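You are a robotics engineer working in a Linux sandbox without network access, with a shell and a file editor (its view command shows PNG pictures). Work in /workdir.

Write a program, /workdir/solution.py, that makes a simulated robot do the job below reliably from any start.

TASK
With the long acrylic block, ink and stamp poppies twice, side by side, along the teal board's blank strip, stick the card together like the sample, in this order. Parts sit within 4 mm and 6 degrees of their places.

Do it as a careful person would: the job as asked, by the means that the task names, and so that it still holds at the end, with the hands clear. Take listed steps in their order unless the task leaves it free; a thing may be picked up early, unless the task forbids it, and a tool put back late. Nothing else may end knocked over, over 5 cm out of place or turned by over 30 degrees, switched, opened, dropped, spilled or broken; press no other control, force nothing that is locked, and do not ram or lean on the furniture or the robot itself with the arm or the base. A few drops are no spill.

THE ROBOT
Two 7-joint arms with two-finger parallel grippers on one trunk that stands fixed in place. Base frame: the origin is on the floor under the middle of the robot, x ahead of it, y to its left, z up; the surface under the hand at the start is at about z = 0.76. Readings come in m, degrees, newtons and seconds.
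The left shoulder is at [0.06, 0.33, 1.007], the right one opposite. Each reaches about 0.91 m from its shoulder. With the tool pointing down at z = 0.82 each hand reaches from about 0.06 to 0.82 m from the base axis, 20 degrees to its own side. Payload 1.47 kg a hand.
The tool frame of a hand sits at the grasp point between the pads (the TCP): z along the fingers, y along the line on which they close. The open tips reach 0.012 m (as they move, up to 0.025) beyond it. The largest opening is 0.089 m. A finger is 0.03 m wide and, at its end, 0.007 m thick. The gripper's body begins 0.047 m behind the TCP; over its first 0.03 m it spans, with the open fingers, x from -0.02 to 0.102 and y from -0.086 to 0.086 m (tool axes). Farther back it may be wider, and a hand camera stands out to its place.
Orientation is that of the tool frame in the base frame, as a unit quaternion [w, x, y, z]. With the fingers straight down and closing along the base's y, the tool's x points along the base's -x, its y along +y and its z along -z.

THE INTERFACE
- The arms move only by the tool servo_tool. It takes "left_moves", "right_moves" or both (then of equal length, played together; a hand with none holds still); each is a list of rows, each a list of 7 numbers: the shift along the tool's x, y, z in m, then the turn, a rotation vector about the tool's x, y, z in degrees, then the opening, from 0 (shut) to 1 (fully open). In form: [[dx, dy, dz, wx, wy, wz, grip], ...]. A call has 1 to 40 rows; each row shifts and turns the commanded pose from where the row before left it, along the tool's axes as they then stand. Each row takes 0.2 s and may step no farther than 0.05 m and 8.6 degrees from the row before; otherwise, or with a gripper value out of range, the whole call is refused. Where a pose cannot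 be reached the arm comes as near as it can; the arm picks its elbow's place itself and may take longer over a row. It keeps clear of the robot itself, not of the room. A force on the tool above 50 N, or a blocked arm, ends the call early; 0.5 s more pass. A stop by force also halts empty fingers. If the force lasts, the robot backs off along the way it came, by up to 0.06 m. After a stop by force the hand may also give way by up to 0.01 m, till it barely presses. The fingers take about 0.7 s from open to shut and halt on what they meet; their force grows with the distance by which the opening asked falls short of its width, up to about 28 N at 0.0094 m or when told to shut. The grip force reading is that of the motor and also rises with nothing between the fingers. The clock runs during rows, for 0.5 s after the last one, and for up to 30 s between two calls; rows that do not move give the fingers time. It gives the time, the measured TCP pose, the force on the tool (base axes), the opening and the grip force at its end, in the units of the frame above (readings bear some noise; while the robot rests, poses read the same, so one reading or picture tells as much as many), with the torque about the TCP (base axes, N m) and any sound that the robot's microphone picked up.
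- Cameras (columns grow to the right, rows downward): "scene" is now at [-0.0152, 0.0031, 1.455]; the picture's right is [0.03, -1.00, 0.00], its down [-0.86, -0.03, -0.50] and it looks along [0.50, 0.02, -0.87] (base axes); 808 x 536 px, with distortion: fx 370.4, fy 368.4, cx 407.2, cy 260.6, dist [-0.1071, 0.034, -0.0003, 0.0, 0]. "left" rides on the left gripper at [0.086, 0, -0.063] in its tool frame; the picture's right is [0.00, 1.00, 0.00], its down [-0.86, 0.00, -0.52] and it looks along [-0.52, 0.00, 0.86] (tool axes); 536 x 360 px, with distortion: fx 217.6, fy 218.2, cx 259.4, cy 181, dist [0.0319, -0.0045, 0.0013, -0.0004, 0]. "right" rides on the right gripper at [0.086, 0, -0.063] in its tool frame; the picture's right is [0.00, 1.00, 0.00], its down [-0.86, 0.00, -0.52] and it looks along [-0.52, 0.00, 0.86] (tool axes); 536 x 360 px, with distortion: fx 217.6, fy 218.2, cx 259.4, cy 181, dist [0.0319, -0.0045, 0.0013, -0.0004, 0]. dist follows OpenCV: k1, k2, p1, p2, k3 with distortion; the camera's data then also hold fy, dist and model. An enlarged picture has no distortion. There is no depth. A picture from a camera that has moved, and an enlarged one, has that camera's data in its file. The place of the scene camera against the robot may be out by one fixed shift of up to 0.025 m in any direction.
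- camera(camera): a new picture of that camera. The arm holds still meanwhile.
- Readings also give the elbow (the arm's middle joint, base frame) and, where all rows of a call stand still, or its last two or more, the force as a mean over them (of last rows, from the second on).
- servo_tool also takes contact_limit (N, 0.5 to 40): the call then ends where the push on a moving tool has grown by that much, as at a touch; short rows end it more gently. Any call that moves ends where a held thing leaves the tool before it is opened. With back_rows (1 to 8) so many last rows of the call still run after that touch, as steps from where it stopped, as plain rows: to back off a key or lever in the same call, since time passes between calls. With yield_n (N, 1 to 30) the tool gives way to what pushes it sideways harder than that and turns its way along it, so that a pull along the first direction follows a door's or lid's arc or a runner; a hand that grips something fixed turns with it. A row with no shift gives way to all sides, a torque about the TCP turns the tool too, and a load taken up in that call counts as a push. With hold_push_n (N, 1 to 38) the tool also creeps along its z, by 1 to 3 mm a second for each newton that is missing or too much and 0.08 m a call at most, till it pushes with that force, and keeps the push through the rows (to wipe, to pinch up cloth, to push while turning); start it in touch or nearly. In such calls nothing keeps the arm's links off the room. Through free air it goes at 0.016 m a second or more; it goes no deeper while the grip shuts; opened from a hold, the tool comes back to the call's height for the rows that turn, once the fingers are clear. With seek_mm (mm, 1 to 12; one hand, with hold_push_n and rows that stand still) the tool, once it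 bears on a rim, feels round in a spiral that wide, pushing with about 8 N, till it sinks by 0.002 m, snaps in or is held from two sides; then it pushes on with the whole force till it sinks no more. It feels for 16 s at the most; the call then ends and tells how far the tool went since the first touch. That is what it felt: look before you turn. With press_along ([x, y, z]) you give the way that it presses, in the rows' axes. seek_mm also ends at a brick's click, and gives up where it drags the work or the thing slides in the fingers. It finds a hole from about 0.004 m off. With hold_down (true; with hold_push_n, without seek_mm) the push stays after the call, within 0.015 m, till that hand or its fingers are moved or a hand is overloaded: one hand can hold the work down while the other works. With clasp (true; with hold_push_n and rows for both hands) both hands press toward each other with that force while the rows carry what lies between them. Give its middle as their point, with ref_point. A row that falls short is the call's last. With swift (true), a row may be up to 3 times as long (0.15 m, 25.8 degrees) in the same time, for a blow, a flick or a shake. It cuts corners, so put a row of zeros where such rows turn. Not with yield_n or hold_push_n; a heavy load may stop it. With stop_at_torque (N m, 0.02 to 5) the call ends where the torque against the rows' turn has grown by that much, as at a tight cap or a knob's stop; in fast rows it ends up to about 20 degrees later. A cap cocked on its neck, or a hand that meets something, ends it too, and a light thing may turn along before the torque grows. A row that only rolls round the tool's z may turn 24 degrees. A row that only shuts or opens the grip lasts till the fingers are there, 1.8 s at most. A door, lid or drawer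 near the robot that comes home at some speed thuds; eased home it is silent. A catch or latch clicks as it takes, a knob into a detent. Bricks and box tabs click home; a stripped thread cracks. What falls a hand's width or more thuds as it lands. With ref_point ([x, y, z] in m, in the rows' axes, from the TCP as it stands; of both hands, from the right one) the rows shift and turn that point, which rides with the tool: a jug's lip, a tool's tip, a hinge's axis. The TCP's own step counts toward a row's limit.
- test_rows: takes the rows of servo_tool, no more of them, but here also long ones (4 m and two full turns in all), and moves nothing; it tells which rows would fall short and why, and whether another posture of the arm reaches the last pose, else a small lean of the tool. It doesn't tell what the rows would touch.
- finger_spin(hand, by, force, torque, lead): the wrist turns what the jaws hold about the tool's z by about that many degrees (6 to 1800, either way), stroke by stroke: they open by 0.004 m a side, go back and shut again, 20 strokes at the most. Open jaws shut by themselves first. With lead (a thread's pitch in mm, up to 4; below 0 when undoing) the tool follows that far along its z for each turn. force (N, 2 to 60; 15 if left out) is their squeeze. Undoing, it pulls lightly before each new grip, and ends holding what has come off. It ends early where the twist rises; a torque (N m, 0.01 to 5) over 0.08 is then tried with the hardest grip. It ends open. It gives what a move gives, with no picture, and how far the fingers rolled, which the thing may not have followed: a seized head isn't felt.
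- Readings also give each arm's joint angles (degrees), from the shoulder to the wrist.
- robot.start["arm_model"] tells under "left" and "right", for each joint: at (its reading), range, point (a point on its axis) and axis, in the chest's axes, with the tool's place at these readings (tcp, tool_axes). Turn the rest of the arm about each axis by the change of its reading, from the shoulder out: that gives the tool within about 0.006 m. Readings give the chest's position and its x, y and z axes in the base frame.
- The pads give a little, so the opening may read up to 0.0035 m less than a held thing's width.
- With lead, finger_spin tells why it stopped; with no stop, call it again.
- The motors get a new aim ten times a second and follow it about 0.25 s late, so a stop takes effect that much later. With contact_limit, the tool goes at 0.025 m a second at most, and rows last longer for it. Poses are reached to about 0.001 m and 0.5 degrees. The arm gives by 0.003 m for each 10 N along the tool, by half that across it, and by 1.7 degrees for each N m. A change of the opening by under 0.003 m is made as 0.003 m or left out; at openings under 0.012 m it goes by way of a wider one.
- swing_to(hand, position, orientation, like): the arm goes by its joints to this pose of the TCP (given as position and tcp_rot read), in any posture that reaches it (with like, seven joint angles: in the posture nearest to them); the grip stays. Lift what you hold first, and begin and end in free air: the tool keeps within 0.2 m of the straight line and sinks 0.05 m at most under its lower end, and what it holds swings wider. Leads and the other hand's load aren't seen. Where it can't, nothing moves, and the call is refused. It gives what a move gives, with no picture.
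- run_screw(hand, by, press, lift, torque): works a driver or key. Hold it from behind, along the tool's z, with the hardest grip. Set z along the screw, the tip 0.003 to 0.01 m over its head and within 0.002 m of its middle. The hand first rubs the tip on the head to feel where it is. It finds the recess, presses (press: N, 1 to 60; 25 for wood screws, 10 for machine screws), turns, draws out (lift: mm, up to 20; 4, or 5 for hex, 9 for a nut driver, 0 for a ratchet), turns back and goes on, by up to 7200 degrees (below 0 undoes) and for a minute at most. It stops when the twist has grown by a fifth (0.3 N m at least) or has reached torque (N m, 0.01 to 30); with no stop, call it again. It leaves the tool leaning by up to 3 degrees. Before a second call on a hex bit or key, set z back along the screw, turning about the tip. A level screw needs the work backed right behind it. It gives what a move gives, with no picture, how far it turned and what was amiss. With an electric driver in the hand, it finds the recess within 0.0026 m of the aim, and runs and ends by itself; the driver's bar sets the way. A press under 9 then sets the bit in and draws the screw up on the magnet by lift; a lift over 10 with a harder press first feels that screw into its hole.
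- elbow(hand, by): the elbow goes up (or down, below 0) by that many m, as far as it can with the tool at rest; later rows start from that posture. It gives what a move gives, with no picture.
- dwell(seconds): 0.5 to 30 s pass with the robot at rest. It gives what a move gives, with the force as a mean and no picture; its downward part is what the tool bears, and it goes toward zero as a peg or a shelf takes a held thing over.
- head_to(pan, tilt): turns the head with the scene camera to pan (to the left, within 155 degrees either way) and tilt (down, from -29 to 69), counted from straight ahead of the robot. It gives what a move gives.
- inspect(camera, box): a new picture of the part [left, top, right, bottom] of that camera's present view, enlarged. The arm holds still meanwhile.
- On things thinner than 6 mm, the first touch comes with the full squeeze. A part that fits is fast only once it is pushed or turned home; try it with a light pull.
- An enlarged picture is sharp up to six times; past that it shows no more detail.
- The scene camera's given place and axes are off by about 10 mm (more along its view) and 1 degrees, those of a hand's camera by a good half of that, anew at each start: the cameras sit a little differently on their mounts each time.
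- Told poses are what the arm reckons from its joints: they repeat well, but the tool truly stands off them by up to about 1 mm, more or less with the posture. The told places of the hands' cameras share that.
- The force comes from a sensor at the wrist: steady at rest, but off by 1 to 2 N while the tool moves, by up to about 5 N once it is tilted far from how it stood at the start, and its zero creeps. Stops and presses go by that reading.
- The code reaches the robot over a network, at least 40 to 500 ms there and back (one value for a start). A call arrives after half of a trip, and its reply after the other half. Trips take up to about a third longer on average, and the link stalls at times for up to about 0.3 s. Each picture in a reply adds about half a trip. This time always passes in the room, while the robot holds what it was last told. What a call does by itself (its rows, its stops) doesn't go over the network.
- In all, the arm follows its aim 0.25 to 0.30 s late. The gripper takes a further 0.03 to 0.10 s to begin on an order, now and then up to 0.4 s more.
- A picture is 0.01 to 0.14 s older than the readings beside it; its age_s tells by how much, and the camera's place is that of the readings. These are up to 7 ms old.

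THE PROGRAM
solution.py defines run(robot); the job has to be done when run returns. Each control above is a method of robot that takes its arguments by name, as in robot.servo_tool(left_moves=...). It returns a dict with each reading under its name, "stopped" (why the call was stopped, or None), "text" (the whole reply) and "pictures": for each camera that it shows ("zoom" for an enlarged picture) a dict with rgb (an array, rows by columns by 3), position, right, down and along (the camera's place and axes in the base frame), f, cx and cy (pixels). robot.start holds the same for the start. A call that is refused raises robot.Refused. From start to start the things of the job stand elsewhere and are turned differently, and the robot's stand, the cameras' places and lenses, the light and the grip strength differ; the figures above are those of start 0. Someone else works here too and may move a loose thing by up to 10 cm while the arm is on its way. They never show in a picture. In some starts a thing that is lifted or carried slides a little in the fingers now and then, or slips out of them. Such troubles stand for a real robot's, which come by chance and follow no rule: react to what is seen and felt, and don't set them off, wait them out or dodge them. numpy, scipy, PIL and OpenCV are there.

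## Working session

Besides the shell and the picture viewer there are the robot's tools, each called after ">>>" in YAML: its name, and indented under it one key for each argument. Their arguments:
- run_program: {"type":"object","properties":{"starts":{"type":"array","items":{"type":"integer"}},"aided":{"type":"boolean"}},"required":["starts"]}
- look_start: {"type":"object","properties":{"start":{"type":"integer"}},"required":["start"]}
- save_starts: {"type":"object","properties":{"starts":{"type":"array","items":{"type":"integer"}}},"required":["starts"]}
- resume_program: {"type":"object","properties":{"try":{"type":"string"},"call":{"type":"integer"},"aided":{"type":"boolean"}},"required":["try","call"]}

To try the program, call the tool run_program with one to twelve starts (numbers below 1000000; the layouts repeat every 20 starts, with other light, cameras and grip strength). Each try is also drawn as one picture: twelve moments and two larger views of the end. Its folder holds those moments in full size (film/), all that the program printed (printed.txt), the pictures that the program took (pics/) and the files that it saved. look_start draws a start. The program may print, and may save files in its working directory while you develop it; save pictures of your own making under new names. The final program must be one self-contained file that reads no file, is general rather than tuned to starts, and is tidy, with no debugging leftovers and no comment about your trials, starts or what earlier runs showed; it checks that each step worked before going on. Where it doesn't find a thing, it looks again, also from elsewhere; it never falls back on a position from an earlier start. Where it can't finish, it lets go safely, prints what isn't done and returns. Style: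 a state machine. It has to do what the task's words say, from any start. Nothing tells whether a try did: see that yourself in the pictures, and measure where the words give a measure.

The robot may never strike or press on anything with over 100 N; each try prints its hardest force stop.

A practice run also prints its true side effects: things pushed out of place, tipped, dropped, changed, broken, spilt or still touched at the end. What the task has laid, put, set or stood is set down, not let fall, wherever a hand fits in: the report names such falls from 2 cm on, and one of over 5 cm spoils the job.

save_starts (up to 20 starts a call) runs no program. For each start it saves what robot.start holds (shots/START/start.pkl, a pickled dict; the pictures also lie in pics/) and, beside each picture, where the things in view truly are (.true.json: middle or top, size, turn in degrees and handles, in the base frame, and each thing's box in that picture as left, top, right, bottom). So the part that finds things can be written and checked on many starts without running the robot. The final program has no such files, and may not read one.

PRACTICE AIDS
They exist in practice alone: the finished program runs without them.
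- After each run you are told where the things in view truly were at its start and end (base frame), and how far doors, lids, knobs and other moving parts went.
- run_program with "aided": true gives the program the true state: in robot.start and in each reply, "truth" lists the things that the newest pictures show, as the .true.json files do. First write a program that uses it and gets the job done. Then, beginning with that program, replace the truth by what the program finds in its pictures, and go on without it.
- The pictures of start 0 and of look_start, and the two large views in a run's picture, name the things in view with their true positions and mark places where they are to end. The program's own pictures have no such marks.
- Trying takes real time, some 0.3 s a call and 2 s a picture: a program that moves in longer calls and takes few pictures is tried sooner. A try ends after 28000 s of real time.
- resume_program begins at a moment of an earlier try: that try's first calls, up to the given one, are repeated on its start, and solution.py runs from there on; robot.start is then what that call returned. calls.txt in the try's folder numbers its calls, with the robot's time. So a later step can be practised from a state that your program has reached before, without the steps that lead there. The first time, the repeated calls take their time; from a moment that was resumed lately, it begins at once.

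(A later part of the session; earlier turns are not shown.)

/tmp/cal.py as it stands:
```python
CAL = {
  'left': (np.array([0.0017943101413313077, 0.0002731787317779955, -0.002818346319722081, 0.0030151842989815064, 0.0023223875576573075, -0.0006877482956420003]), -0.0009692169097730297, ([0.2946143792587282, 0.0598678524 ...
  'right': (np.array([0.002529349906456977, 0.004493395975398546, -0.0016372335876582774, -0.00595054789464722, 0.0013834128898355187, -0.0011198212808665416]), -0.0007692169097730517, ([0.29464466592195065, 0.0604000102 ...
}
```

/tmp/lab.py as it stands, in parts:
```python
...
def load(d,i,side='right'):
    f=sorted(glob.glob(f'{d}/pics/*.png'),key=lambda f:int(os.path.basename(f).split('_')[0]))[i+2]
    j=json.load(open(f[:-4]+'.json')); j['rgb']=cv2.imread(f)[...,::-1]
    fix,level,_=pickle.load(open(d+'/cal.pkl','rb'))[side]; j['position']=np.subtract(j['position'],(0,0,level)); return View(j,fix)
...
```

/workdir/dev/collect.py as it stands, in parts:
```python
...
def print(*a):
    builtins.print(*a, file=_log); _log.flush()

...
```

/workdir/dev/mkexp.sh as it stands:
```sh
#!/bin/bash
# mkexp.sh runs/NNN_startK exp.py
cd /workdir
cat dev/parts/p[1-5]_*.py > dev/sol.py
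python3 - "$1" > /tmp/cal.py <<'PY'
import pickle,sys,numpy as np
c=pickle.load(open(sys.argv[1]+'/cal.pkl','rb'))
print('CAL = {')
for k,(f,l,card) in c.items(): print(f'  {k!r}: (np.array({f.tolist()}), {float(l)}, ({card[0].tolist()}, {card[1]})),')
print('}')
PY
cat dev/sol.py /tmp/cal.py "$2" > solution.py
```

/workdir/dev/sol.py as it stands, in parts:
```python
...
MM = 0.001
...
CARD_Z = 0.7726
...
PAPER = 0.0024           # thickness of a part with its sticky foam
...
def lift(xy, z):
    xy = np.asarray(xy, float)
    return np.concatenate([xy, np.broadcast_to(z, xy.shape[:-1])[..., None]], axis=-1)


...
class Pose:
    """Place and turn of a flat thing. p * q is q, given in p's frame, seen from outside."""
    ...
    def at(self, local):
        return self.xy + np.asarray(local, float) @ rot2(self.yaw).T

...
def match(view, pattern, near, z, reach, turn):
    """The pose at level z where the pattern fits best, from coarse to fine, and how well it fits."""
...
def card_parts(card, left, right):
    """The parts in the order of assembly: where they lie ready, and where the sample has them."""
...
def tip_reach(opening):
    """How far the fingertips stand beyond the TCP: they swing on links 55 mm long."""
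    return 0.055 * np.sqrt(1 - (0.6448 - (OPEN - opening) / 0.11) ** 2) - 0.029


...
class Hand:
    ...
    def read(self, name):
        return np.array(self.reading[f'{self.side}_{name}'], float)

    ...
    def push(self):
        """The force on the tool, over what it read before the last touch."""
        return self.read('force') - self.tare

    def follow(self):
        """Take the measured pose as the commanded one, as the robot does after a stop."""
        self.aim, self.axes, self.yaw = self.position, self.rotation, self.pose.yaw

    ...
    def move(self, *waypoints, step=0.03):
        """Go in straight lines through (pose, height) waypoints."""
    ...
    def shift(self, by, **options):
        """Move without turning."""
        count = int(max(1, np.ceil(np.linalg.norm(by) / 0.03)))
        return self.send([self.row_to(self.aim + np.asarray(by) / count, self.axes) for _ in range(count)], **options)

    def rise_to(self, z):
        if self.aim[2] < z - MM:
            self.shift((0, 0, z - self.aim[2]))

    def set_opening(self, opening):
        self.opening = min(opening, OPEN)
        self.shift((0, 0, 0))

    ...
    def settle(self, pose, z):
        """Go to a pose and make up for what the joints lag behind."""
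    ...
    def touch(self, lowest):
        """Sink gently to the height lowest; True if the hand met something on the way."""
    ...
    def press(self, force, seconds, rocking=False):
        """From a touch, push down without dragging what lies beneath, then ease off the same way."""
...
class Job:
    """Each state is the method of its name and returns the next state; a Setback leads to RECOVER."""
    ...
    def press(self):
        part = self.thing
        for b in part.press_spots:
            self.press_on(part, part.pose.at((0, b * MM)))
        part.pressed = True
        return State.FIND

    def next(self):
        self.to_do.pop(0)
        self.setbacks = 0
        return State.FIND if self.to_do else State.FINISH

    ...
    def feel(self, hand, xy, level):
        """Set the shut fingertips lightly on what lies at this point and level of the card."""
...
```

```bash
cd /workdir; cat > dev/exp10.py <<'EOF'

LAST = {}
def tr(r, w):
    t = [t for t in r.get('truth', []) if w in t['name']]
    if t: LAST[w] = np.array([*(round(v*1000) for v in t[0]['centre']), round(t[0].get('yaw'))])
    return LAST[w]
def run(robot):
    job = Job(robot); h = job.left
    h.fix, h.level, card = CAL['left']; h.card = Pose(*card)
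    h.yaw = 80; h.follow()
    out = open('exp.txt', 'w')
    def log(*a): print(*a, file=out, flush=True)
    t = card_parts(h.card, h, h)[4]; job.to_do = [t]
    r = robot.camera(camera='left')
    for w in ('red paper', 'orange paper', 'cream'): tr(r, w)
    def side(name, d, dist=6, yaw=90):
        d = np.array(d, float)
        h.rise_to(0.82)
        p0, c0 = tr(h.reading, name), tr(h.reading, 'cream')
        xy = p0[:2] * MM - d * (13 + 7 + 2) * MM - (0.005, 0)
        z = CARD_Z + tip_reach(0)
        h.set_opening(0); h.settle(Pose(xy, yaw), z + 6 * MM)
        got = h.touch(z + 0.6 * MM)
        log(name, 'at', p0, 'down', got, np.round(h.position * 1000, 1), h.push)
        for k in range(dist):
            r = h.shift(lift(d * 1.5 * MM, 0))
            log('  ', k, np.round(h.position * 1000, 1), np.round(h.push, 1), tr(h.reading, name) - p0, tr(h.reading, 'cream') - c0)
            if np.linalg.norm(h.push[:2]) > 5: break
        h.shift(lift(-d * 4 * MM, 0)); h.shift((0, 0, 0.01))
        log('  after', tr(h.reading, name) - p0, tr(h.reading, 'cream') - c0)
    side('orange paper', (0, 1))
    side('red paper', (0, -1), 4)
    xy = tr(h.reading, 'red paper')[:2] * MM
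    job.feel(h, xy, CARD_Z + PAPER); h.press(9, 1.0); h.shift((0, 0, 7 * MM)); log('plain press')
    side('red paper', (0, -1), 4)
    xy = tr(h.reading, 'red paper')[:2] * MM
    job.feel(h, xy, CARD_Z + PAPER); h.press(20, 3.0); h.shift((0, 0, 7 * MM)); log('hard press')
    side('red paper', (0, -1), 4)
EOF
dev/mkexp.sh runs/040_start12 dev/exp10.py
```

```text
(no output)
```

>>> resume_program:
  try: "044_start12"
  call: 488
  aided: true

```text
start 12: the program ran to its end; ended at 880 s after 80 calls; force stops 0; side effects: none; picture: runs/047_start12/film.png
truly, at the start (base frame, m): long acrylic block middle [0.533, -0.257, 0.772], turned 44.0 degrees; blank strip middle [0.287, -0.112, 0.78], turned -90.0 degrees; red dotted border middle [0.365, -0.112, 0.78], turned -90.0 degrees; red dotted border middle [0.407, -0.112, 0.78], turned -90.0 degrees; green banner middle [0.403, 0.22, 0.78], turned -90.0 degrees; red paper poppy middle [0.343, 0.258, 0.78], turned -90.0 degrees; orange paper poppy middle [0.343, 0.186, 0.78], turned -90.0 degrees; black poppy centre middle [0.279, 0.258, 0.781], turned -90.0 degrees; black poppy centre middle [0.279, 0.186, 0.781], turned -90.0 degrees; sample card easel middle [0.404, 0.06, 0.831], turned -90.0 degrees; teal layout board middle [0.335, 0.06, 0.769], turned -90.0 degrees; cream card base middle [0.295, 0.06, 0.772], turned -90.0 degrees; black ink pad middle [0.332, -0.272, 0.769], turned -8.0 degrees; dragonfly cling stamp middle [0.645, 0.255, 0.767], turned -79.0 degrees; grid paper middle [0.634, 0.104, 0.763], its own corners [[0.495, 0.321, 0.763], [0.494, -0.111, 0.763], [0.773, -0.112, 0.763], [0.774, 0.32, 0.763]], 100% lying open; poppy field cling stamp middle [0.533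, -0.257, 0.762], turned -136.0 degrees
truly, at the end (base frame, m): long acrylic block middle [0.533, -0.257, 0.772], turned 44.0 degrees; blank strip middle [0.309, 0.06, 0.774], turned -89.0 degrees; red dotted border middle [0.274, 0.06, 0.774], turned -90.0 degrees; red dotted border middle [0.344, 0.061, 0.774], turned -89.0 degrees; red paper poppy middle [0.254, 0.041, 0.774], turned -78.0 degrees; orange paper poppy middle [0.256, 0.008, 0.774], turned -91.0 degrees; black poppy centre middle [0.279, 0.258, 0.781], turned -90.0 degrees; black poppy centre middle [0.279, 0.186, 0.781], turned -90.0 degrees; cream card base middle [0.294, 0.06, 0.772], turned -90.0 degrees; teal layout board middle [0.335, 0.06, 0.769], turned -90.0 degrees; sample card easel middle [0.411, 0.076, 0.831], turned -80.0 degrees; stamp cleaner spray trigger middle [0.498, -0.62, 0.94], turned to -0.0 degrees (shut 0.0, open 20.0); stamp cleaner spray middle [0.525, -0.635, 0.872], turned -30.0 degrees; black ink pad middle [0.332, -0.269, 0.769], turned -6.0 degrees; stamp scrub pad middle [0.545, -0.5, 0.767], turned -93.0 degrees; grid paper middle [0.634, 0.104, 0.763], its own corners [[0.495, 0.321, 0.763], [0.494, -0.111, 0.763], [0.773, -0.112, 0.763], [0.774, 0.32, 0.763]], 100% lying open
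truly, parts that move: stamp cleaner spray trigger turns from 0 (shut) to 20 (open) degrees: -0 at the start, -0 to -0 on the way, -0 at the end
```

```bash
cd /workdir; cat runs/047_start12/exp.txt
```

```text
orange paper at [256   9 774 -91] down True [250.3 -13.7 800.4] [0.4 0.  0.6]
   0 [251.1 -11.3 800.3] [0.  0.  0.1] [0 0 0 0] [1 0 0 0]
   1 [251.  -10.6 800.5] [ 0.2  0.1 -0.1] [0 0 0 0] [1 0 0 0]
   2 [250.6  -8.2 800.3] [ 0.1  0.1 -0.1] [0 0 0 0] [1 0 0 0]
   3 [250.7  -7.5 800.3] [ 0.   0.2 -0.3] [0 0 0 0] [1 0 0 0]
   4 [250.7  -5.5 800.5] [-0.1  0.  -0.1] [0 0 0 0] [1 0 0 0]
   5 [250.3  -4.4 800.2] [ 0.1  0.  -0.2] [0 0 0 0] [1 0 0 0]
  after [0 0 0 0] [1 0 0 0]
red paper at [254  42 774 -78] down True [249.5  64.2 800.5] [0.2 0.  0.2]
   0 [249.1  62.9 800.5] [ 0.3 -0.2 -0.1] [0 0 0 0] [0 0 0 0]
   1 [249.5  60.6 800.4] [0.2 0.1 0. ] [ 0 -1  0  0] [0 0 0 0]
   2 [248.4  59.8 800.2] [ 0.1 -0.1 -0.1] [ 0 -1  0  0] [0 0 0 0]
   3 [248.8  57.8 800.4] [ 0.3 -0.3 -0.2] [ 0 -1  0  0] [0 0 0 0]
  after [0 0 0 0] [0 0 0 0]
plain press
red paper at [254  42 774 -78] down True [249.1  64.1 800.4] [-0.1  0.   0.5]
   0 [249.   63.2 800.3] [ 0.   0.2 -0.1] [ 0 -1  0  0] [0 0 0 0]
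   1 [249.1  61.  800.5] [ 0.   0.1 -0.3] [ 0 -1  0  0] [0 0 0 0]
   2 [249.3  60.  800.3] [-0.2  0.1 -0.4] [ 0 -1  0  0] [0 0 0 0]
   3 [249.4  59.  800.4] [-0.1  0.1 -0.4] [ 0 -1  0  0] [0 0 0 0]
  after [0 0 0 0] [0 0 0 0]
hard press
red paper at [254  42 774 -78] down True [249.3  62.8 800.4] [0.2 0.3 0.7]
   0 [248.   61.9 800.5] [0.1 0.3 0.4] [ 0 -1  0  0] [-1  0  0  0]
   1 [248.5  60.9 800.5] [ 0.   0.1 -0.1] [ 0 -1  0  0] [-1  0  0  0]
   2 [248.6  59.2 800.3] [-0.1 -0.1  0.5] [ 0 -1  0  0] [-1  0  0  0]
   3 [248.5  57.9 800.5] [0.1 0.1 0.1] [ 0 -1  0  0] [-1  0  0  0]
  after [ 0 -1  0  0] [-1  0  0  0]
```

```bash
cd /workdir; sed -i 's/d \* (13 + 7 + 2) \* MM - (0.005, 0)/d * (13 + 15 + 1.5) * MM + (0.002, 0)/' dev/exp10.py; dev/mkexp.sh runs/040_start12 dev/exp10.py
```

```text
(no output)
```

>>> resume_program:
  try: "044_start12"
  call: 488
  aided: true

```text
start 12: the program ran to its end; ended at 868 s after 70 calls; force stops 0; side effects: none; picture: runs/048_start12/film.png
truly, at the start (base frame, m): long acrylic block middle [0.533, -0.257, 0.772], turned 44.0 degrees; blank strip middle [0.287, -0.112, 0.78], turned -90.0 degrees; red dotted border middle [0.365, -0.112, 0.78], turned -90.0 degrees; red dotted border middle [0.407, -0.112, 0.78], turned -90.0 degrees; green banner middle [0.403, 0.22, 0.78], turned -90.0 degrees; red paper poppy middle [0.343, 0.258, 0.78], turned -90.0 degrees; orange paper poppy middle [0.343, 0.186, 0.78], turned -90.0 degrees; black poppy centre middle [0.279, 0.258, 0.781], turned -90.0 degrees; black poppy centre middle [0.279, 0.186, 0.781], turned -90.0 degrees; sample card easel middle [0.404, 0.06, 0.831], turned -90.0 degrees; teal layout board middle [0.335, 0.06, 0.769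], turned -90.0 degrees; cream card base middle [0.295, 0.06, 0.772], turned -90.0 degrees; black ink pad middle [0.332, -0.272, 0.769], turned -8.0 degrees; dragonfly cling stamp middle [0.645, 0.255, 0.767], turned -79.0 degrees; grid paper middle [0.634, 0.104, 0.763], its own corners [[0.495, 0.321, 0.763], [0.494, -0.111, 0.763], [0.773, -0.112, 0.763], [0.774, 0.32, 0.763]], 100% lying open; poppy field cling stamp middle [0.533, -0.257, 0.762], turned -136.0 degrees
truly, at the end (base frame, m): long acrylic block middle [0.533, -0.257, 0.772], turned 44.0 degrees; blank strip middle [0.306, 0.06, 0.774], turned -89.0 degrees; red dotted border middle [0.272, 0.06, 0.775], turned -90.0 degrees; red dotted border middle [0.342, 0.061, 0.774], turned -89.0 degrees; red paper poppy middle [0.251, 0.037, 0.775], turned -81.0 degrees; orange paper poppy middle [0.254, 0.013, 0.775], turned -88.0 degrees; black poppy centre middle [0.279, 0.258, 0.781], turned -90.0 degrees; black poppy centre middle [0.279, 0.186, 0.781], turned -90.0 degrees; cream card base middle [0.292, 0.06, 0.773], turned -90.0 degrees; teal layout board middle [0.335, 0.06, 0.769], turned -90.0 degrees; sample card easel middle [0.411, 0.076, 0.831], turned -80.0 degrees; stamp cleaner spray trigger middle [0.498, -0.62, 0.94], turned to -0.0 degrees (shut 0.0, open 20.0); stamp cleaner spray middle [0.525, -0.635, 0.872], turned -30.0 degrees; black ink pad middle [0.332, -0.269, 0.769], turned -6.0 degrees; stamp scrub pad middle [0.545, -0.5, 0.767], turned -93.0 degrees; grid paper middle [0.634, 0.104, 0.763], its own corners [[0.495, 0.321, 0.763], [0.494, -0.111, 0.763], [0.773, -0.112, 0.763], [0.774, 0.32, 0.763]], 100% lying open
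truly, parts that move: stamp cleaner spray trigger turns from 0 (shut) to 20 (open) degrees: -0 at the start, -0 to -0 on the way, -0 at the end
```

```bash
cd /workdir; cat runs/048_start12/exp.txt
```

```text
orange paper at [256   9 774 -91] down False [258.5 -20.5 798.6] [0. 0. 0.]
   0 [257.9 -18.5 798.6] [0. 0. 0.] [0 0 0 0] [0 0 0 0]
   1 [257.9 -18.3 799. ] [-0.2 -1.8 -0.1] [0 0 0 0] [0 0 0 0]
   2 [257.8 -15.7 798.6] [ 0.  -0.1  0. ] [0 3 0 1] [0 0 0 0]
   3 [257.7 -14.5 798.7] [ 0.1  0.  -0.1] [0 4 0 1] [0 0 0 0]
   4 [258.6 -12.5 798.7] [ 0.1 -0.2  0.2] [0 6 0 1] [0 0 0 0]
   5 [258.6 -11.6 798.7] [-0.1 -0.1  0.2] [0 7 0 1] [0 0 0 0]
  after [0 7 0 1] [0 0 0 0]
red paper at [253  42 774 -78] down False [255.2  71.6 798.6] [-0.1 -0.4  0.1]
   0 [254.5  69.8 798.7] [-0.6 -0.4  0.3] [0 0 0 0] [0 0 0 0]
   1 [254.4  68.4 798.6] [-0.1 -0.3  0.1] [ 0 -1  0 -1] [0 0 0 0]
   2 [254.8  66.3 798.5] [-0.4  0.   0.1] [ 0 -3  0 -2] [0 0 0 0]
   3 [254.9  65.4 798.6] [-0.3 -0.2 -0.2] [ 0 -4  0 -3] [0 0 0 0]
  after [ 0 -4  0 -3] [0 0 0 0]
plain press
red paper at [253  38 774 -81] down False [255.   67.3 798.4] [-0.3 -0.1 -0.2]
   0 [255.2  66.5 798.7] [-0.3 -0.2 -0.5] [0 0 0 0] [0 0 0 0]
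   1 [254.3  64.6 798.7] [0.  0.9 0.2] [ 0 -1  0  0] [0 0 0 0]
   2 [254.3  64.2 798.6] [-0.2  4.3  1.5] [ 0 -1  0  0] [0 0 0 0]
   3 [254.5  63.9 798.6] [-0.2  7.   2.9] [ 0 -1  0  0] [0 0 0 0]
  after [0 0 0 0] [0 0 0 0]
hard press
red paper at [251  38 775 -82] down True [252.7  67.7 799.4] [-0.2  0.1  0.4]
   0 [252.9  66.8 799.6] [0.1 0.3 0.1] [0 0 0 0] [0 0 0 0]
   1 [252.9  64.6 799.5] [0.1 0.2 0. ] [0 0 0 1] [0 0 0 0]
   2 [252.6  64.6 799.4] [0.4 2.7 1.4] [0 0 0 1] [-1  0  0  0]
   3 [252.7  64.3 799.5] [0.3 7.1 3.2] [0 0 0 1] [-1  0  0  0]
  after [ 0 -1  0  1] [-1  0  0  0]
```

```bash
cd /workdir; for i in 2 3 4 5 6 7 8; do echo "=== exp$i"; wc -l dev/exp$i.py; tail -n 22 dev/exp$i.py | cut -c1-220; done | head -190; ls runs/*/exp.txt
```

```text
=== exp2
34 dev/exp2.py
    for mode, up, close in TRIALS:
      try:
        h.fly(t.pose * grip, 0.83, 0.0373)
        p, q = t.find_in(h.look(), t.pose, t.base, 0.05, 36); t.pose = p
        h.settle(t.pose * grip, t.base + 0.026 + 0.006)
        h.touch(t.base + 0.026 - 0.006)
        log(mode, up, 'touch', st())
        if mode == 'plain':
            h.shift((0, 0, up * MM))
            for c in close:
                h.set_opening(c * MM); log('   close', c, st())
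        else:
            h.opening = close[0] * MM
            h.reading = robot.servo_tool(left_moves=[[0,0,0,0,0,0,0.0373/OPEN]]*3 + [[0,0,0,0,0,0,h.opening/OPEN]]*5, hold_push_n=up); h.follow(); log('   close', st(), h.reading['stopped'])
        h.shift((0, 0, 0.008)); robot.camera(camera='left'); log('   up', st(), tr(h.reading, 'red paper'))
        h.touch(0.79)
      except Setback as e: log('   setback', e, st())
      h.shift((0,0,0.001))
      h.opening = 0.0373
      try: h.shift((0,0,0))
      except Setback as e: log('   setback2', e)
TRIALS = (('plain', -0.5, [23.5]), ('plain', -0.5, [22.5]), ('plain', -1.5, [23.5]), ('plain', -1.5, [22.5]), ('plain', -1.5, [21.3]),  ('plain', -3, [23.5]), ('plain', -3, [21.3]), ('push', 3, [23]), ('push', 6, [23]), 
=== exp3
33 dev/exp3.py
    st = lambda: f'gap {h.read("finger_gap")*1000:.1f} gf {h.read("grasp_force")} tip-base {(h.position[2]-tip_reach(h.read("finger_gap"))-t.base)*1000:.1f} F {np.round(h.read("force")-h.tare,1).tolist()}'
    def see():
        h.fly(t.pose * grip, 0.83, 0.0373)
        p, q = t.find_in(h.look(), t.pose, t.base, 0.03, 36); t.pose = p
    def attempt(close):
        z = h.aim[2]
        try:
            h.set_opening(close * MM); log('   close', close, st())
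            h.shift((0, 0, 0.006)); robot.camera(camera='left'); log('   up', st(), tr(h.reading, 'orange paper'))
            h.move((h.pose, z + 0.0005))
        except Setback as e: log('   setback', str(e)[:40], st())
        h.opening = 0.0373
        try: h.shift((0,0,0))
        except Setback as e: log('   setback2', e)
    for depth in (-0.7, 0, 0.4, 0.8, 1.2):
        see(); h.settle(t.pose * grip, t.base + 0.026 + depth * MM); h.tare = h.read('force'); log('stand', depth, st())
        attempt(21.3)
    see(); h.settle(t.pose * grip, t.base + 0.026 - 0.0007); h.set_opening(0.0213); h.shift((0,0,0.008))
    h.move((h.card * spot(13, 126, 90), h.aim[2]), (h.card * spot(13, 0, 90), h.aim[2])); h.touch(0.79); h.set_opening(0.0373)
    t.pose, t.base = h.card * spot(13, 0), CARD_Z + PAPER
    for up, close in ((1.0, 21.3), (0.3, 21.3), (0.3, 23.5), (-1, 21.3), (-1, 23.5), (1.0, 23.5)):
        see(); h.settle(t.pose * grip, t.base + 0.032); h.touch(t.base + 0.02); log('strip', up, st()); h.shift((0, 0, up * MM)); attempt(close)
=== exp4
22 dev/exp4.py

def tr(r, w):
    return [(*(round(v*1000) for v in t['centre']), t.get('yaw'), t.get('tilt')) for t in r.get('truth', []) if w in t['name']]
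def run(robot):
    job = Job(robot); h = job.left
    h.fix, h.level, card = CAL['left']; h.card = Pose(*card)
    h.yaw = 100; h.follow()
    out = open('exp.txt', 'w')
    def log(*a): print(*a, file=out, flush=True)
    t = Thing('p', h, Pattern(red, POPPY_OUTLINE, 3*MM), POPPY_OUTLINE, 72, h.card * spot(48, 198), STAND_Z)
    grip = t.grips()[0]
    st = lambda: f't {h.reading["clock"]} gap {h.read("finger_gap")*1000:.1f} gf {h.read("grasp_force")} tip-base {(h.position[2]-tip_reach(h.read("finger_gap"))-t.base)*1000:.1f} F {np.round(h.read("force")-h.tare,1).to
    h.fly(t.pose * grip, 0.83, 0.0373)
    p, q = t.find_in(h.look(), t.pose, t.base, 0.03, 36); t.pose = p
    h.settle(t.pose * grip, t.base + 0.026 - 0.004)
    h.set_opening(0.0213); log('close', st())
    try:
        h.shift((0, 0, 0.012)); log('up', st())
        z = h.aim[2]
        for b in (198, -21, 198, -21):
            h.move((h.card * spot(18, b, 90), z)); log('at', b, st(), tr(h.reading, 'red paper'))
    except Setback as e: log('   setback', str(e)[:60], st(), h.card.inverse() * h.pose, h.card.local(h.pose.xy), tr(h.reading, 'red paper'))
=== exp5
45 dev/exp5.py
    see(); h.settle(t.pose * grip, t.base + 0.026 - 0.002); h.set_opening(0.0213); h.shift((0,0,0.010))
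    h.move((h.card * spot(13, 126, 90), h.aim[2]), (h.card * spot(13, 40, 90), h.aim[2])); h.touch(0.79); h.set_opening(0.0373)
    t.pose, t.base = h.card * spot(13, 40), CARD_Z + PAPER
    h.shift((0, 0, 0.02)); h.set_opening(0.025)
    h.shift((0,0,0.01)); goto(h, np.r_[h.aim[:2], 0.83], downward(90))
    for lean, close, up in ((0, 24.5, 0.8), (0, 24.5, 0.3), (0, 24, 0.5), (10, 21.3, .6), (20, 21.3, .6), (30, 21.3, .6), (45, 21.3, .5), (60, 21.3, .3), (10, 24, .6), (20, 24, .6), (30, 24, .6), (45, 24, .5), (60, 24, .
        hw = 0 if lean == 0 else 15 - 2.4/np.tan(np.radians(lean))/2*(lean<45)
        see(); p = t.pose * grip
        ax = downward(p.yaw) * Rotation.from_euler('y', lean, degrees=True)
        corner = np.array([-hw * MM, 0, 0.026])
        try:
            goto(h, np.r_[p.xy, t.base + 0.02] - ax.apply(corner), ax)
            goto(h, np.r_[p.xy, t.base + 0.006] - ax.apply(corner), ax)
            h.touch(h.aim[2] - 0.012); log('pinch', lean, close, st()); h.shift((0, 0, up*MM)); z = h.aim[2]
            h.set_opening(close*MM); log('   close', st())
            h.shift((0, 0, 0.006)); robot.camera(camera='left'); log('   up', st(), tr(h.reading, 'orange paper'))
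            h.shift((0, 0, z + 0.0005 - h.aim[2]))
        except Setback as e: log('   setback', str(e)[:40], st())
        h.opening = 0.0373
        try: h.shift((0,0,0))
        except Setback as e: log('   setback2', e)
        h.shift((0,0,0.02)); goto(h, np.r_[h.aim[:2], 0.83], downward(p.yaw)); h.yaw = p.yaw
=== exp6
29 dev/exp6.py
    out = open('exp.txt', 'w')
    def log(*a): print(*a, file=out, flush=True)
    for name, t, grip, w, b in (('orange paper', Thing('p', h, Pattern(orange, POPPY_OUTLINE, 3*MM), POPPY_OUTLINE, 72, h.card * spot(48, 126), STAND_Z), spot(0.6, 0, 108), 24.0, -40),
                             ('banner', Thing('p', h, Pattern(green, BANNER_OUTLINE, 3*MM), BANNER_OUTLINE, 180, h.card * spot(108, 160), STAND_Z), spot(0, 0, 90), 20.0, 25)):
        st = lambda: f'gap {h.read("finger_gap")*1000:.1f} gf {h.read("grasp_force")} tip {(h.position[2]-tip_reach(h.read("finger_gap"))-t.base)*1000:.1f} Fz {np.round(h.read("force")-h.tare,1)[2]}'
        def see():
            h.fly(t.pose * grip, 0.83, (w + 10) * MM)
            p, q = t.find_in(h.look(), t.pose, t.base, 0.03, 36); t.pose = p.turned_towards(0, t.symmetry)
        see(); h.settle(t.pose * grip, t.base + 0.026 - 0.003); h.set_opening((w-4)*MM); log(name, st()); h.shift((0,0,0.012))
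        h.move((h.card * spot(13, 140, grip.yaw), h.aim[2]), (h.card * spot(13, b, grip.yaw), h.aim[2])); h.touch(0.79); h.set_opening((w+6)*MM)
        t.pose, t.base = h.card * spot(13, b), CARD_Z + PAPER
        for under, up in ((0.3, .5), (0.5, .5), (0.7, .5), (0.9, .5), (1.2, .5), (2, .5), (4, .5), (4, 0), (4, .5), (0.5, .5), (0.6, .5), (0.7, .5)):
            see(); h.settle(t.pose * grip, t.base + 0.032); h.touch(t.base + 0.02); h.shift((0, 0, up * MM)); z = h.aim[2]; s = f'{under} {up}: '
            try:
                h.set_opening((w - under) * MM); s += st()
                h.shift((0, 0, 0.008)); h.shift((0, 0.02, 0)); h.shift((0, -0.02, 0)); robot.camera(camera='left'); s += ' | up ' + st() + str(tr(h.reading, name))
                h.shift((0, 0, z + 0.0005 - h.aim[2]))
            except Setback as e: s += ' | setback ' + st()
            log(s)
            h.opening = (w + 10) * MM
            try: h.shift((0,0,0))
            except Setback as e: log('   setback2', e)
=== exp7
23 dev/exp7.py
def tr(r, w):
    return [(*(round(v*1000) for v in t['centre']), round(t.get('yaw')), t.get('tilt')) for t in r.get('truth', []) if w in t['name']]
def run(robot):
    job = Job(robot); h = job.left
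    h.fix, h.level, card = CAL['left']; h.card = Pose(*card)
    h.yaw = 80; h.follow()
    out = open('exp.txt', 'w')
    def log(*a): print(*a, file=out, flush=True)
    t = Thing('p', h, Pattern(orange, PETALS_OUTLINE, 3*MM), POPPY_OUTLINE, 72, h.card * spot(-40, -52), CARD_Z)
    st = lambda: f'tip {(h.position[2]-tip_reach(0)-t.base)*1000:.1f} F {np.round(h.read("force")-h.tare,1).tolist()}'
    def see():
        h.fly(Pose(t.pose.xy, 90), 0.83, 0)
        p, q = t.find_in(h.look(), t.pose, t.base, 0.03, 36); t.pose = p
    see(); log(tr(h.reading, 'orange paper'), tr(h.reading, 'cream'))
    for (a, b, yaw), extra in (((-4, 0, 0), 0), ((0, 6, 0), 0), ((0, 6, 0), 0.3), ((0, 0, 15), 0), ((0, 10, -15), 0), ((0, 10, 0), -0.2), ((-2, 2, 0), 0), ((2, 2, 0), 0.5), ((0, 20, 0), 0), ((0, -20, 0), 0.3), ((0, 3, 0)
        p0 = t.pose; z = t.base + PAPER + tip_reach(0)
        h.settle(Pose(p0.xy, 90), z + 5 * MM); h.touch(z - 3 * MM); s = st()
        if extra: h.shift((0, 0, -extra * MM)); s += ' > ' + st()
        q0 = h.pose
        h.move((Pose(h.aim[:2] + (a * MM, b * MM), h.yaw + yaw), h.aim[2]), step=0.002); s += ' | ' + st(); d = h.pose.xy - q0.xy
        h.shift((0, 0, 0.007)); t.pose = Pose(p0.xy + (a * MM, b * MM), p0.yaw + yaw); see()
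        log((a, b, yaw), extra, s, 'hand', np.round(d*1000, 1), 'moved', np.round((t.pose.xy - p0.xy) * 1000, 1), round(t.pose.yaw - p0.yaw), tr(h.reading, 'orange paper'), tr(h.reading, 'cream'))
=== exp8
28 dev/exp8.py
    h.fix, h.level, card = CAL['left']; h.card = Pose(*card)
    h.yaw = 80; h.follow()
    out = open('exp.txt', 'w')
    def log(*a): print(*a, file=out, flush=True)
    t = card_parts(h.card, h, h)[3]; home = Pose(t.pose.xy, t.pose.yaw); grip = spot(0, 0, 72)
    def see():
        h.fly(home * grip, STAND_Z + 0.058, t.width + 12 * MM)
        t.pose = t.find_in(h.look(), home, STAND_Z, 0.01, 20)[0]
    see()
    for rep in range(2):
        for mis in (-4, -2, -1, 2, 4):
          for pinches in (1, 2, 3):
            top = STAND_Z + PAPER + tip_reach(t.width); pose = t.pose * Pose(yaw=mis + 0.75) * grip
            h.fly(pose, top + 0.01); h.settle(pose, top - GRIP_DEPTH)
            for k in range(pinches):
                if k: h.set_opening(t.width + 1.5 * MM)
                h.set_opening(t.width - 4 * MM)
            gap = h.read('finger_gap'); seen = t.find_in(h.look(), pose * grip.inverse(), STAND_Z, 0.005, 8)[0]; held = h.pose.inverse() * seen
            h.settle(home * grip, top - GRIP_DEPTH + 9.4*MM); before = tr(h.reading, 'orange paper'); hp = h.pose * grip.inverse()
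            h.set_opening(t.width + 3 * MM); after = tr(h.reading, 'orange paper')
            h.rise_to(STAND_Z + 0.058); see(); rel = hp.inverse() * t.pose
            log(pinches, mis, 'gap %.1f held %.1f' % (gap * 1000, held.yaw), before[3], after[3], np.round(rel.xy * 1000, 1), '%.1f' % (rel.yaw + 0.75))
runs/015_start0/exp.txt
runs/017_start0/exp.txt
runs/018_start0/exp.txt
runs/019_start0/exp.txt
runs/024_start10/exp.txt
runs/025_start10/exp.txt
runs/026_start10/exp.txt
runs/027_start10/exp.txt
runs/028_start10/exp.txt
runs/030_start12/exp.txt
runs/031_start12/exp.txt
runs/032_start12/exp.txt
runs/033_start0/exp.txt
runs/034_start12/exp.txt
runs/035_start0/exp.txt
runs/036_start0/exp.txt
runs/037_start0/exp.txt
runs/039_start3/exp.txt
runs/041_start12/exp.txt
runs/042_start12/exp.txt
runs/045_start12/exp.txt
runs/046_start12/exp.txt
runs/047_start12/exp.txt
runs/048_start12/exp.txt
```

```bash
cd /workdir; grep -n "press \|^PRESS\|CLING" runs/044_start12/log.txt | cut -c1-150 | head -30; python3 - <<'EOF'
import json,glob
f=sorted(glob.glob('shots/12/pics/*scene*.true.json') or glob.glob('shots/*/pics/*scene*.true.json'))[0]
d=json.load(open(f))
for t in (d if isinstance(d,list) else d.get('things',d)):
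    if any(w in t['name'] for w in ('strip','border','banner','poppy','cream','teal')): print(t)
EOF
```

```text
61:PRESS lower border call 47 t 466.0 cpu 3
70:   press 6 [-0.4,1.5,-0.3][0.4,0.9,7.3] [-0.7,-0.1,-0.1][0.3,0.8,1.0]
81:   press 6 [0.5,1.6,-0.3][0.7,2.0,5.3] [-0.3,0.1,0.1][0.2,0.6,0.6]
151:PRESS upper border call 122 t 585.5 cpu 7
160:   press 8 [1.4,1.1,0.0][-0.4,1.0,8.4] [0.4,1.0,-0.2][0.3,0.3,1.2]
170:   press 6 [0.3,0.6,-0.3][1.3,1.5,6.5] [-0.7,-0.6,0.1][-0.2,0.2,0.1]
224:PRESS orange poppy call 194 t 712.1 cpu 9
230:   press 6 [0.3,-2.2,-0.2][-0.1,-1.8,7.3] [0.3,0.0,-0.1][0.0,-0.3,0.3]
465:PRESS red poppy call 359 t 956.4 cpu 20
470:   press 5 [-0.3,-2.2,-0.3][0.1,-2.0,6.2] [-0.2,0.6,-0.3][-0.2,0.2,0.3]
615:PRESS banner call 483 t 1149.2 cpu 25
620:   press 5 [0.9,-0.3,-0.2][-0.1,-0.4,6.2] [-0.1,1.1,0.2][-0.3,0.3,0.5]
773:PRESS orange poppy's centre call 598 t 1299.6 cpu 30
783:   press 7 [0.0,-0.4,-0.2][0.4,-1.0,8.5] [-0.3,0.7,-0.1][0.0,-0.8,1.3]
{'name': 'blank strip', 'centre': [0.287, -0.112, 0.78], 'size': [0.14, 0.057, 0.002], 'yaw': -90.0, 'tilt': 0, 'foot_top_z': [0.779, 0.781], 'box': [447, 290, 528, 326]}
{'name': 'red dotted border', 'centre': [0.365, -0.112, 0.78], 'size': [0.14, 0.01, 0.002], 'yaw': -90.0, 'tilt': 0, 'foot_top_z': [0.779, 0.781], 'box': [448, 263, 525, 274]}
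{'name': 'red dotted border', 'centre': [0.407, -0.112, 0.78], 'size': [0.14, 0.01, 0.002], 'yaw': -90.0, 'tilt': 0, 'foot_top_z': [0.779, 0.781], 'box': [449, 244, 523, 254]}
{'name': 'green banner', 'centre': [0.403, 0.22, 0.78], 'size': [0.064, 0.02, 0.002], 'yaw': -90.0, 'tilt': 0, 'foot_top_z': [0.779, 0.781], 'box': [293, 234, 329, 245]}
{'name': 'red paper poppy', 'centre': [0.343, 0.258, 0.78], 'size': [0.024, 0.025, 0.002], 'yaw': -90.0, 'tilt': 0, 'foot_top_z': [0.779, 0.781], 'box': [278, 259, 292, 271]}
{'name': 'orange paper poppy', 'centre': [0.343, 0.186, 0.78], 'size': [0.024, 0.025, 0.002], 'yaw': -90.0, 'tilt': 0, 'foot_top_z': [0.779, 0.781], 'box': [316, 261, 331, 274]}
{'name': 'black poppy centre', 'centre': [0.279, 0.258, 0.781], 'size': [0.012, 0.012, 0.005], 'yaw': -90.0, 'tilt': 0, 'foot_top_z': [0.779, 0.784], 'box': [274, 294, 281, 301]}
{'name': 'black poppy centre', 'centre': [0.279, 0.186, 0.781], 'size': [0.012, 0.012, 0.005], 'yaw': -90.0, 'tilt': 0, 'foot_top_z': [0.779, 0.784], 'box': [314, 296, 321, 304]}
{'name': 'teal layout board', 'centre': [0.335, 0.06, 0.769], 'size': [0.51, 0.21, 0.019], 'yaw': -90.0, 'tilt': 0, 'foot_top_z': [0.76, 0.779], 'box': [243, 223, 535, 345]}
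{'name': 'cream card base', 'centre': [0.295, 0.06, 0.772], 'size': [0.14, 0.108, 0.002], 'yaw': -90.0, 'tilt': 0, 'foot_top_z': [0.771, 0.773], 'box': [346, 270, 430, 330]}
{'name': 'poppy field cling stamp', 'centre': [0.533, -0.257, 0.762], 'size': [0.076, 0.05, 0.004], 'yaw': -136.0, 'tilt': 180, 'foot_top_z': [0.76, 0.764], 'box': [537, 189, 574, 219]}
```

```bash
cd /workdir; cat /tmp/cl.py 2>/dev/null | head -30; python3 - <<'EOF'
import glob,re,collections
st=collections.defaultdict(lambda:[0,0])
for f in sorted(glob.glob('runs/*/log.txt')):
    L=open(f).read().split('\n')
    if not any('   lift ' in l for l in L): continue
    cur=None; first=True; out=[]
    for i,l in enumerate(L):
        if l.startswith('PRESS'): cur=re.match(r'PRESS (.*) call',l).group(1)
        elif l[:1].isupper(): cur=None
        if cur and l.startswith('   press'):
            cl=any('CLING' in x for x in L[i:i+22] if True) and next((x for x in L[i+1:i+22] if 'CLING' in x or x.startswith('   press') or x[:1].isupper()),'').strip()=='CLING'
            out.append((cur,cl))
            st[cur][0]+=1; st[cur][1]+=cl
    print(f, len(out), [c for c,x in out if x])
print(dict(st))
EOF
```

```text
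import sys,re,glob,collections
C=collections.defaultdict(lambda:[0,0]); 
for d in sys.argv[1:]:
    L=open(d+'/log.txt').read().split('\n'); st=None
    for k,l in enumerate(L):
        m=re.match(r'([A-Z_]+) (.*) call',l)
        if m: st,name=m[1],m[2]; n=0
        if st=='PRESS' and l.startswith('   settle'): n+=1; att=0
        if st=='PRESS' and l.startswith('   press'):
            att+=1; e=k+1
            while not re.match(r'[A-Z]|   touch|   settle',L[e]): e+=1
            cl=any('CLING' in x for x in L[k:e]); q=[x.split()[-1] for x in L[k:e] if x.startswith('   lift')]
            C[name,n,att>1][0]+=cl; C[name,n,att>1][1]+=1
            if cl: print(d[5:],name,n,att,l[9:70],q,[x.strip()[5:] for x in L[k:e] if 'true' in x and any(w in x for w in('cream',name.split()[-1]))][:2])
for k,v in C.items(): print(k,v)
runs/029_start0/log.txt 12 ['lower border']
runs/029_start12/log.txt 7 []
runs/029_start13/log.txt 12 ['red poppy']
runs/029_start2/log.txt 6 []
runs/029_start3/log.txt 6 []
runs/038_start0/log.txt 9 []
runs/038_start12/log.txt 12 ['upper border']
runs/038_start2/log.txt 13 ["orange poppy's centre", "red poppy's centre"]
runs/038_start3/log.txt 12 ["red poppy's centre"]
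runs/040_start0/log.txt 14 ['strip', 'red poppy', "red poppy's centre"]
runs/040_start1/log.txt 12 ['red poppy']
runs/040_start12/log.txt 14 ['lower border', 'upper border', "orange poppy's centre"]
runs/040_start3/log.txt 12 ['orange poppy']
runs/040_start4/log.txt 5 ['strip']
runs/040_start5/log.txt 13 ['orange poppy', "orange poppy's centre"]
runs/040_start6/log.txt 13 ['orange poppy', 'red poppy']
runs/040_start7/log.txt 14 ['strip', 'upper border', 'red poppy']
runs/043_start10/log.txt 2 []
runs/044_start12/log.txt 8 []
{'strip': [39, 3], 'lower border': [38, 2], 'upper border': [37, 3], 'orange poppy': [18, 3], 'red poppy': [19, 5], 'banner': [14, 0], "orange poppy's centre": [16, 3], "red poppy's centre": [15, 3]}
```

```bash
cd /workdir; python3 /tmp/cl.py runs/040_start* runs/038_start* | cut -c1-260
```

```text
040_start0 strip 1 1 5 [0.1,0.2,-0.2][-0.6,-2.7,8.9] [0.1,0.1,0.0][-0.1,0.0,1.4] ['0.34', '0.51', '0.69', '0.80'] ['blank strip: (310, 59, 780, -90, 5)', 'cream card base: (296, 60, 777, -90, 5)']
040_start0 red poppy 1 1 6 [0.3,-0.3,-0.2][-2.6,1.6,9.5] [0.3,-0.4,0.0][-0.1,-0.2,0.4] ['0.81', '0.94', '0.95', '0.94'] ['red paper poppy: (252, 41, 780, -91, 4)', 'orange paper poppy: (252, 8, 780, -95, 4)']
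040_start0 red poppy's centre 1 1 4 [0.1,-0.2,-0.3][-0.2,2.3,9.1] [0.1,-0.2,0.0][0.0,0.0,0.5] ['0.81', '0.91', '0.94', '0.91'] ['black poppy centre: (251, 38, 784, -90, 4)', 'black poppy centre: (251, 8, 784, -89, 4)']
040_start1 red poppy 1 1 5 [0.1,-0.2,-0.3][-0.3,1.6,8.9] [0.1,-0.2,-0.1][0.2,0.3,0.7] ['0.85', '0.94', '0.95', '0.95'] ['red paper poppy: (252, -10, 780, -92, 4)', 'orange paper poppy: (251, -41, 780, -91, 4)']
040_start12 lower border 2 1 3 [0.2,0.1,-0.4][-1.9,-3.6,8.5] [0.2,0.0,-0.1][-0.1,-0.6,0.9] ['0.72', '0.94', '0.93', '0.89'] ['red dotted border: (273, 59, 780, -90, 5)', 'cream card base: (295, 60, 776, -90, 5)']
040_start12 upper border 2 1 6 [0.0,0.0,-0.2][-1.5,-1.9,9.2] [0.0,0.1,0.0][-0.4,-0.6,1.0] ['0.44', '0.80', '0.93', '0.92'] ['red dotted border: (273, 59, 776, -90, 4)', 'red dotted border: (345, 60, 780, -90, 4)']
040_start12 orange poppy's centre 1 1 6 [0.0,0.4,-0.2][0.4,0.6,8.9] [-0.1,0.7,0.0][0.1,-0.3,1.4] ['0.88', '0.92', '0.94', '0.90'] ['black poppy centre: (255, 9, 784, -90, 4)', 'cream card base: (295, 61, 775, -90, 4)']
040_start3 orange poppy 1 1 5 [0.2,-0.2,-0.2][-1.4,2.3,8.8] [0.2,-0.2,0.0][-0.1,-0.2,0.6] ['0.87', '0.91', '0.94', '0.94'] ['orange paper poppy: (402, 108, 780, -91, 4)', 'cream card base: (444, 160, 775, -90, 4)']
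040_start4 strip 2 1 4 [0.2,0.0,-0.3][-2.3,-2.5,8.5] [0.1,-0.3,0.0][-0.4,-0.6,0.9] ['0.35', '0.62', '0.84', '0.95'] ['blank strip: (308, 110, 781, -90, 2)', 'cream card base: (295, 110, 778, -90, 2)']
040_start5 orange poppy 1 1 6 [-0.4,0.1,-0.2][-2.2,1.1,9.6] [-0.4,0.2,0.1][-0.2,-0.1,0.5] ['0.85', '0.94', '0.93', '0.91'] ['orange paper poppy: (404, 58, 780, -90, 4)', 'cream card base: (445, 110, 775, -90, 4)']
040_start5 orange poppy's centre 1 1 5 [-0.6,-0.2,-0.2][-0.4,0.8,8.5] [-0.7,-0.2,0.1][0.1,-0.3,0.9 ['0.83', '0.86', '0.93', '0.94'] ['black poppy centre: (405, 58, 784, -90, 3)', 'cream card base: (445, 110, 775, -90, 3)']
040_start6 orange poppy 1 1 4 [0.0,-0.1,-0.2][-1.7,2.9,9.3] [-1.0,-0.2,0.1][0.6,-0.6,0.3] ['0.86', '0.90', '0.94', '0.93'] ['orange paper poppy: (253, -42, 780, -93, 3)', 'cream card base: (295, 9, 775, -90, 3)']
040_start6 red poppy 1 1 5 [0.1,-0.3,-0.2][-0.5,1.4,8.6] [0.1,-0.1,0.0][-0.2,0.4,0.6] ['0.82', '0.89', '0.93', '0.92'] ['red paper poppy: (253, -11, 780, -91, 4)', 'orange paper poppy: (253, -40, 780, -93, 4)']
040_start7 strip 1 1 5 [0.0,0.2,-0.2][-0.8,-2.5,8.5] [0.0,0.2,0.0][0.0,0.2,1.1] ['0.40', '0.60', '0.75', '0.81'] ['blank strip: (359, 60, 780, -90, 6)', 'cream card base: (346, 60, 777, -90, 6)']
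040_start7 upper border 1 1 6 [0.0,0.1,-0.3][-0.9,-1.8,9.5] [0.1,0.2,-0.1][0.1,0.3,0.9] ['0.45', '0.81', '0.92', '0.89'] ['red dotted border: (321, 60, 776, -91, 4)', 'red dotted border: (393, 58, 780, -91, 4)']
040_start7 red poppy 1 1 5 [0.0,0.2,-0.2][-0.7,2.6,9.1] [0.1,0.3,-0.1][-0.1,-0.1,0.6] ['0.81', '0.90', '0.93', '0.92'] ['red paper poppy: (301, 40, 780, -91, 4)', 'orange paper poppy: (301, 10, 780, -91, 4)']
038_start12 upper border 2 1 4 [0.1,-0.2,-0.3][-0.7,-1.6,8.4] [0.2,-0.1,-0.1][0.5,-0.1,0.4 ['0.49', '0.84', '0.93', '0.91'] ['red dotted border: (273, 59, 776, -90, 3)', 'red dotted border: (345, 59, 780, -90, 3)']
038_start2 orange poppy's centre 1 1 5 [0.1,-0.4,-0.2][0.0,2.6,8.3] [0.1,-0.5,0.0][0.3,-0.2,1.1] ['0.86', '0.89', '0.95', '0.94'] ['black poppy centre: (256, -92, 784, -89, 3)', 'cream card base: (295, -40, 775, -90, 3)']
038_start2 red poppy's centre 1 1 6 [0.1,-0.1,-0.3][-0.8,2.1,10.3] [0.1,-0.1,0.0][0.2,-0.3,0.9] ['0.78', '0.89', '0.95', '0.94'] ['black poppy centre: (256, -62, 783, -91, 3)', 'black poppy centre: (256, -92, 784, -89, 3)']
038_start3 red poppy's centre 1 1 4 [0.1,-0.2,-0.2][-1.8,3.1,9.4] [0.1,-0.1,0.0][0.1,-0.1,0.5] ['0.69', '0.91', '0.91', '0.83'] ['black poppy centre: (407, 138, 783, -97, 4)', 'black poppy centre: (405, 106, 785, -91, 2)']
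('strip', 1, False) [2, 12]
('strip', 1, True) [0, 2]
('strip', 2, False) [1, 12]
('lower border', 1, False) [0, 12]
('lower border', 2, False) [1, 12]
('upper border', 1, False) [1, 11]
('upper border', 2, False) [2, 11]
('orange poppy', 1, False) [3, 11]
('red poppy', 1, False) [4, 11]
('red poppy', 1, True) [0, 4]
('banner', 1, False) [0, 11]
("orange poppy's centre", 1, False) [3, 10]
("red poppy's centre", 1, False) [3, 10]
("red poppy's centre", 1, True) [0, 3]
('lower border', 2, True) [0, 1]
('upper border', 2, True) [0, 2]
("orange poppy's centre", 1, True) [0, 3]
('orange poppy', 1, True) [0, 3]
('strip', 2, True) [0, 1]
('upper border', 1, True) [0, 1]
```

```bash
cd /workdir; cat > dev/exp11.py <<'EOF'

LAST = {}
def tr(r, w):
    t = [t for t in r.get('truth', []) if w in t['name']]
    if t: LAST[w] = np.array([*(round(v*1000) for v in t[0]['centre']), round(t[0].get('yaw')), round(t[0].get('tilt'))])
    return LAST[w]
def run(robot):
    job = Job(robot); h = job.left
    h.fix, h.level, card = CAL['left']; h.card = Pose(*card)
    h.yaw = 80; h.follow()
    out = open('exp.txt', 'w')
    def log(*a): print(*a, file=out, flush=True)
    t = card_parts(h.card, h, h)[4]; job.to_do = [t]
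    r = robot.camera(camera='left')
    for w in ('red paper', 'orange paper', 'cream', 'strip'): tr(r, w)
    rng = np.random.default_rng(0)
    for opening in (0, 3, 12):
        h.set_opening(opening * MM); log('OPENING', opening, h.read('finger_gap'), h.read('grasp_force'))
        z = CARD_Z + PAPER + tip_reach(opening * MM)
        for k in range(16):
            xy = h.card.at((13 * MM + rng.uniform(-10, 10) * MM, rng.uniform(-40, 40) * MM))
            h.move((Pose(xy, 90), z + 3 * MM)); h.touch(z - 3 * MM); h.press(9, 0.5); h.shift((0, 0, 7 * MM))
            s = tr(h.reading, 'strip')
            if s[2] > 775 or s[4] > 0:
                log(k, 'CLING', s, tr(h.reading, 'cream'), np.round(h.push, 2), h.reading['text'][-300:].replace('\n', ' | ') if k < 8 and opening == 0 else '')
                h.reading = robot.dwell(seconds=3); r = robot.camera(camera='left'); log('   after 3 s', tr(r, 'strip'))
                for o in (opening + 3, opening + 12):
                    h.set_opening(o * MM); s = tr(h.reading, 'strip'); log('   opened', o, s, tr(h.reading, 'cream'))
                if s[2] > 775 or s[4] > 0:
                    h.set_opening(0); h.touch(z - 3 * MM); h.press(9, 0.5, True); h.shift((0, 0, 7 * MM)); log('   rocked', tr(h.reading, 'strip'), tr(h.reading, 'cream'))
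                h.set_opening(opening * MM)
EOF
dev/mkexp.sh runs/040_start12 dev/exp11.py
```

```text
(no output)
```

>>> resume_program:
  try: "044_start12"
  call: 488
  aided: true

```text
start 12: the program ran to its end; ended at 1459 s after 504 calls; force stops 0; side effects: none; picture: runs/049_start12/film.png
truly, at the start (base frame, m): long acrylic block middle [0.533, -0.257, 0.772], turned 44.0 degrees; blank strip middle [0.287, -0.112, 0.78], turned -90.0 degrees; red dotted border middle [0.365, -0.112, 0.78], turned -90.0 degrees; red dotted border middle [0.407, -0.112, 0.78], turned -90.0 degrees; green banner middle [0.403, 0.22, 0.78], turned -90.0 degrees; red paper poppy middle [0.343, 0.258, 0.78], turned -90.0 degrees; orange paper poppy middle [0.343, 0.186, 0.78], turned -90.0 degrees; black poppy centre middle [0.279, 0.258, 0.781], turned -90.0 degrees; black poppy centre middle [0.279, 0.186, 0.781], turned -90.0 degrees; sample card easel middle [0.404, 0.06, 0.831], turned -90.0 degrees; teal layout board middle [0.335, 0.06, 0.769], turned -90.0 degrees; cream card base middle [0.295, 0.06, 0.772], turned -90.0 degrees; black ink pad middle [0.332, -0.272, 0.769], turned -8.0 degrees; dragonfly cling stamp middle [0.645, 0.255, 0.767], turned -79.0 degrees; grid paper middle [0.634, 0.104, 0.763], its own corners [[0.495, 0.321, 0.763], [0.494, -0.111, 0.763], [0.773, -0.112, 0.763], [0.774, 0.32, 0.763]], 100% lying open; poppy field cling stamp middle [0.533, -0.257, 0.762], turned -136.0 degrees
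truly, at the end (base frame, m): long acrylic block middle [0.533, -0.257, 0.772], turned 44.0 degrees; blank strip middle [0.309, 0.06, 0.774], turned -89.0 degrees; red dotted border middle [0.274, 0.06, 0.774], turned -90.0 degrees; red dotted border middle [0.344, 0.061, 0.774], turned -89.0 degrees; red paper poppy middle [0.252, 0.041, 0.774], turned -78.0 degrees; orange paper poppy middle [0.256, 0.008, 0.774], turned -91.0 degrees; black poppy centre middle [0.279, 0.258, 0.781], turned -90.0 degrees; black poppy centre middle [0.279, 0.186, 0.781], turned -90.0 degrees; cream card base middle [0.295, 0.06, 0.772], turned -90.0 degrees; teal layout board middle [0.335, 0.06, 0.769], turned -90.0 degrees; sample card easel middle [0.412, 0.076, 0.831], turned -80.0 degrees; stamp cleaner spray trigger middle [0.498, -0.62, 0.94], turned to -0.0 degrees (shut 0.0, open 20.0); grid paper middle [0.634, 0.104, 0.763], its own corners [[0.495, 0.321, 0.763], [0.494, -0.111, 0.763], [0.773, -0.112, 0.763], [0.774, 0.32, 0.763]], 100% lying open; stamp cleaner spray middle [0.525, -0.635, 0.872], turned -30.0 degrees; white card strip middle [0.651, 0.102, 0.765], its own corners [[0.624, 0.173, 0.766], [0.62, 0.033, 0.765], [0.677, 0.032, 0.765], [0.681, 0.171, 0.766]], 100% lying open; folded white card base middle [0.653, 0.129, 0.764], its own corners [[0.602, 0.199, 0.765], [0.601, 0.059, 0.765], [0.601, 0.059, 0.764], [0.602, 0.199, 0.764]], 52% lying open
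truly, parts that move: stamp cleaner spray trigger turns from 0 (shut) to 20 (open) degrees: -0 at the start, -0 to -0 on the way, -0 at the end
```

```bash
cd /workdir; cat runs/049_start12/exp.txt
```

```text
OPENING 0 0.0 22.6
OPENING 3 0.0041 0.2
OPENING 12 0.012 0.1
0 CLING [309  61 779 -89   4] [295  61 777 -90   4] [ 0.  -0.1  0. ] 
   after 3 s [309  61 779 -89   4]
   opened 15 [308  61 779 -88   4] [294  61 777 -89   4]
   opened 24 [307  62 775 -87   1] [293  62 773 -88   1]
   rocked [307  63 775 -87   1] [293  62 773 -88   1]
1 CLING [307  63 775 -87   1] [293  63 773 -88   1] [-0.2 -0.3 -0.3] 
   after 3 s [307  63 775 -87   1]
   opened 15 [307  63 775 -87   1] [293  63 773 -88   1]
   opened 24 [307  63 775 -87   1] [293  63 773 -88   1]
   rocked [307  63 775 -87   1] [292  63 773 -88   1]
2 CLING [306  63 781 -87   6] [293  63 778 -88   6] [ 0.1  0.4 -0.7] 
   after 3 s [307  63 781 -87   5]
   opened 15 [308  63 781 -87   5] [294  63 778 -88   5]
   opened 24 [313  63 781 -87   5] [299  63 778 -88   5]
   rocked [309  60 774 -89   0] [294  60 772 -90   0]
```

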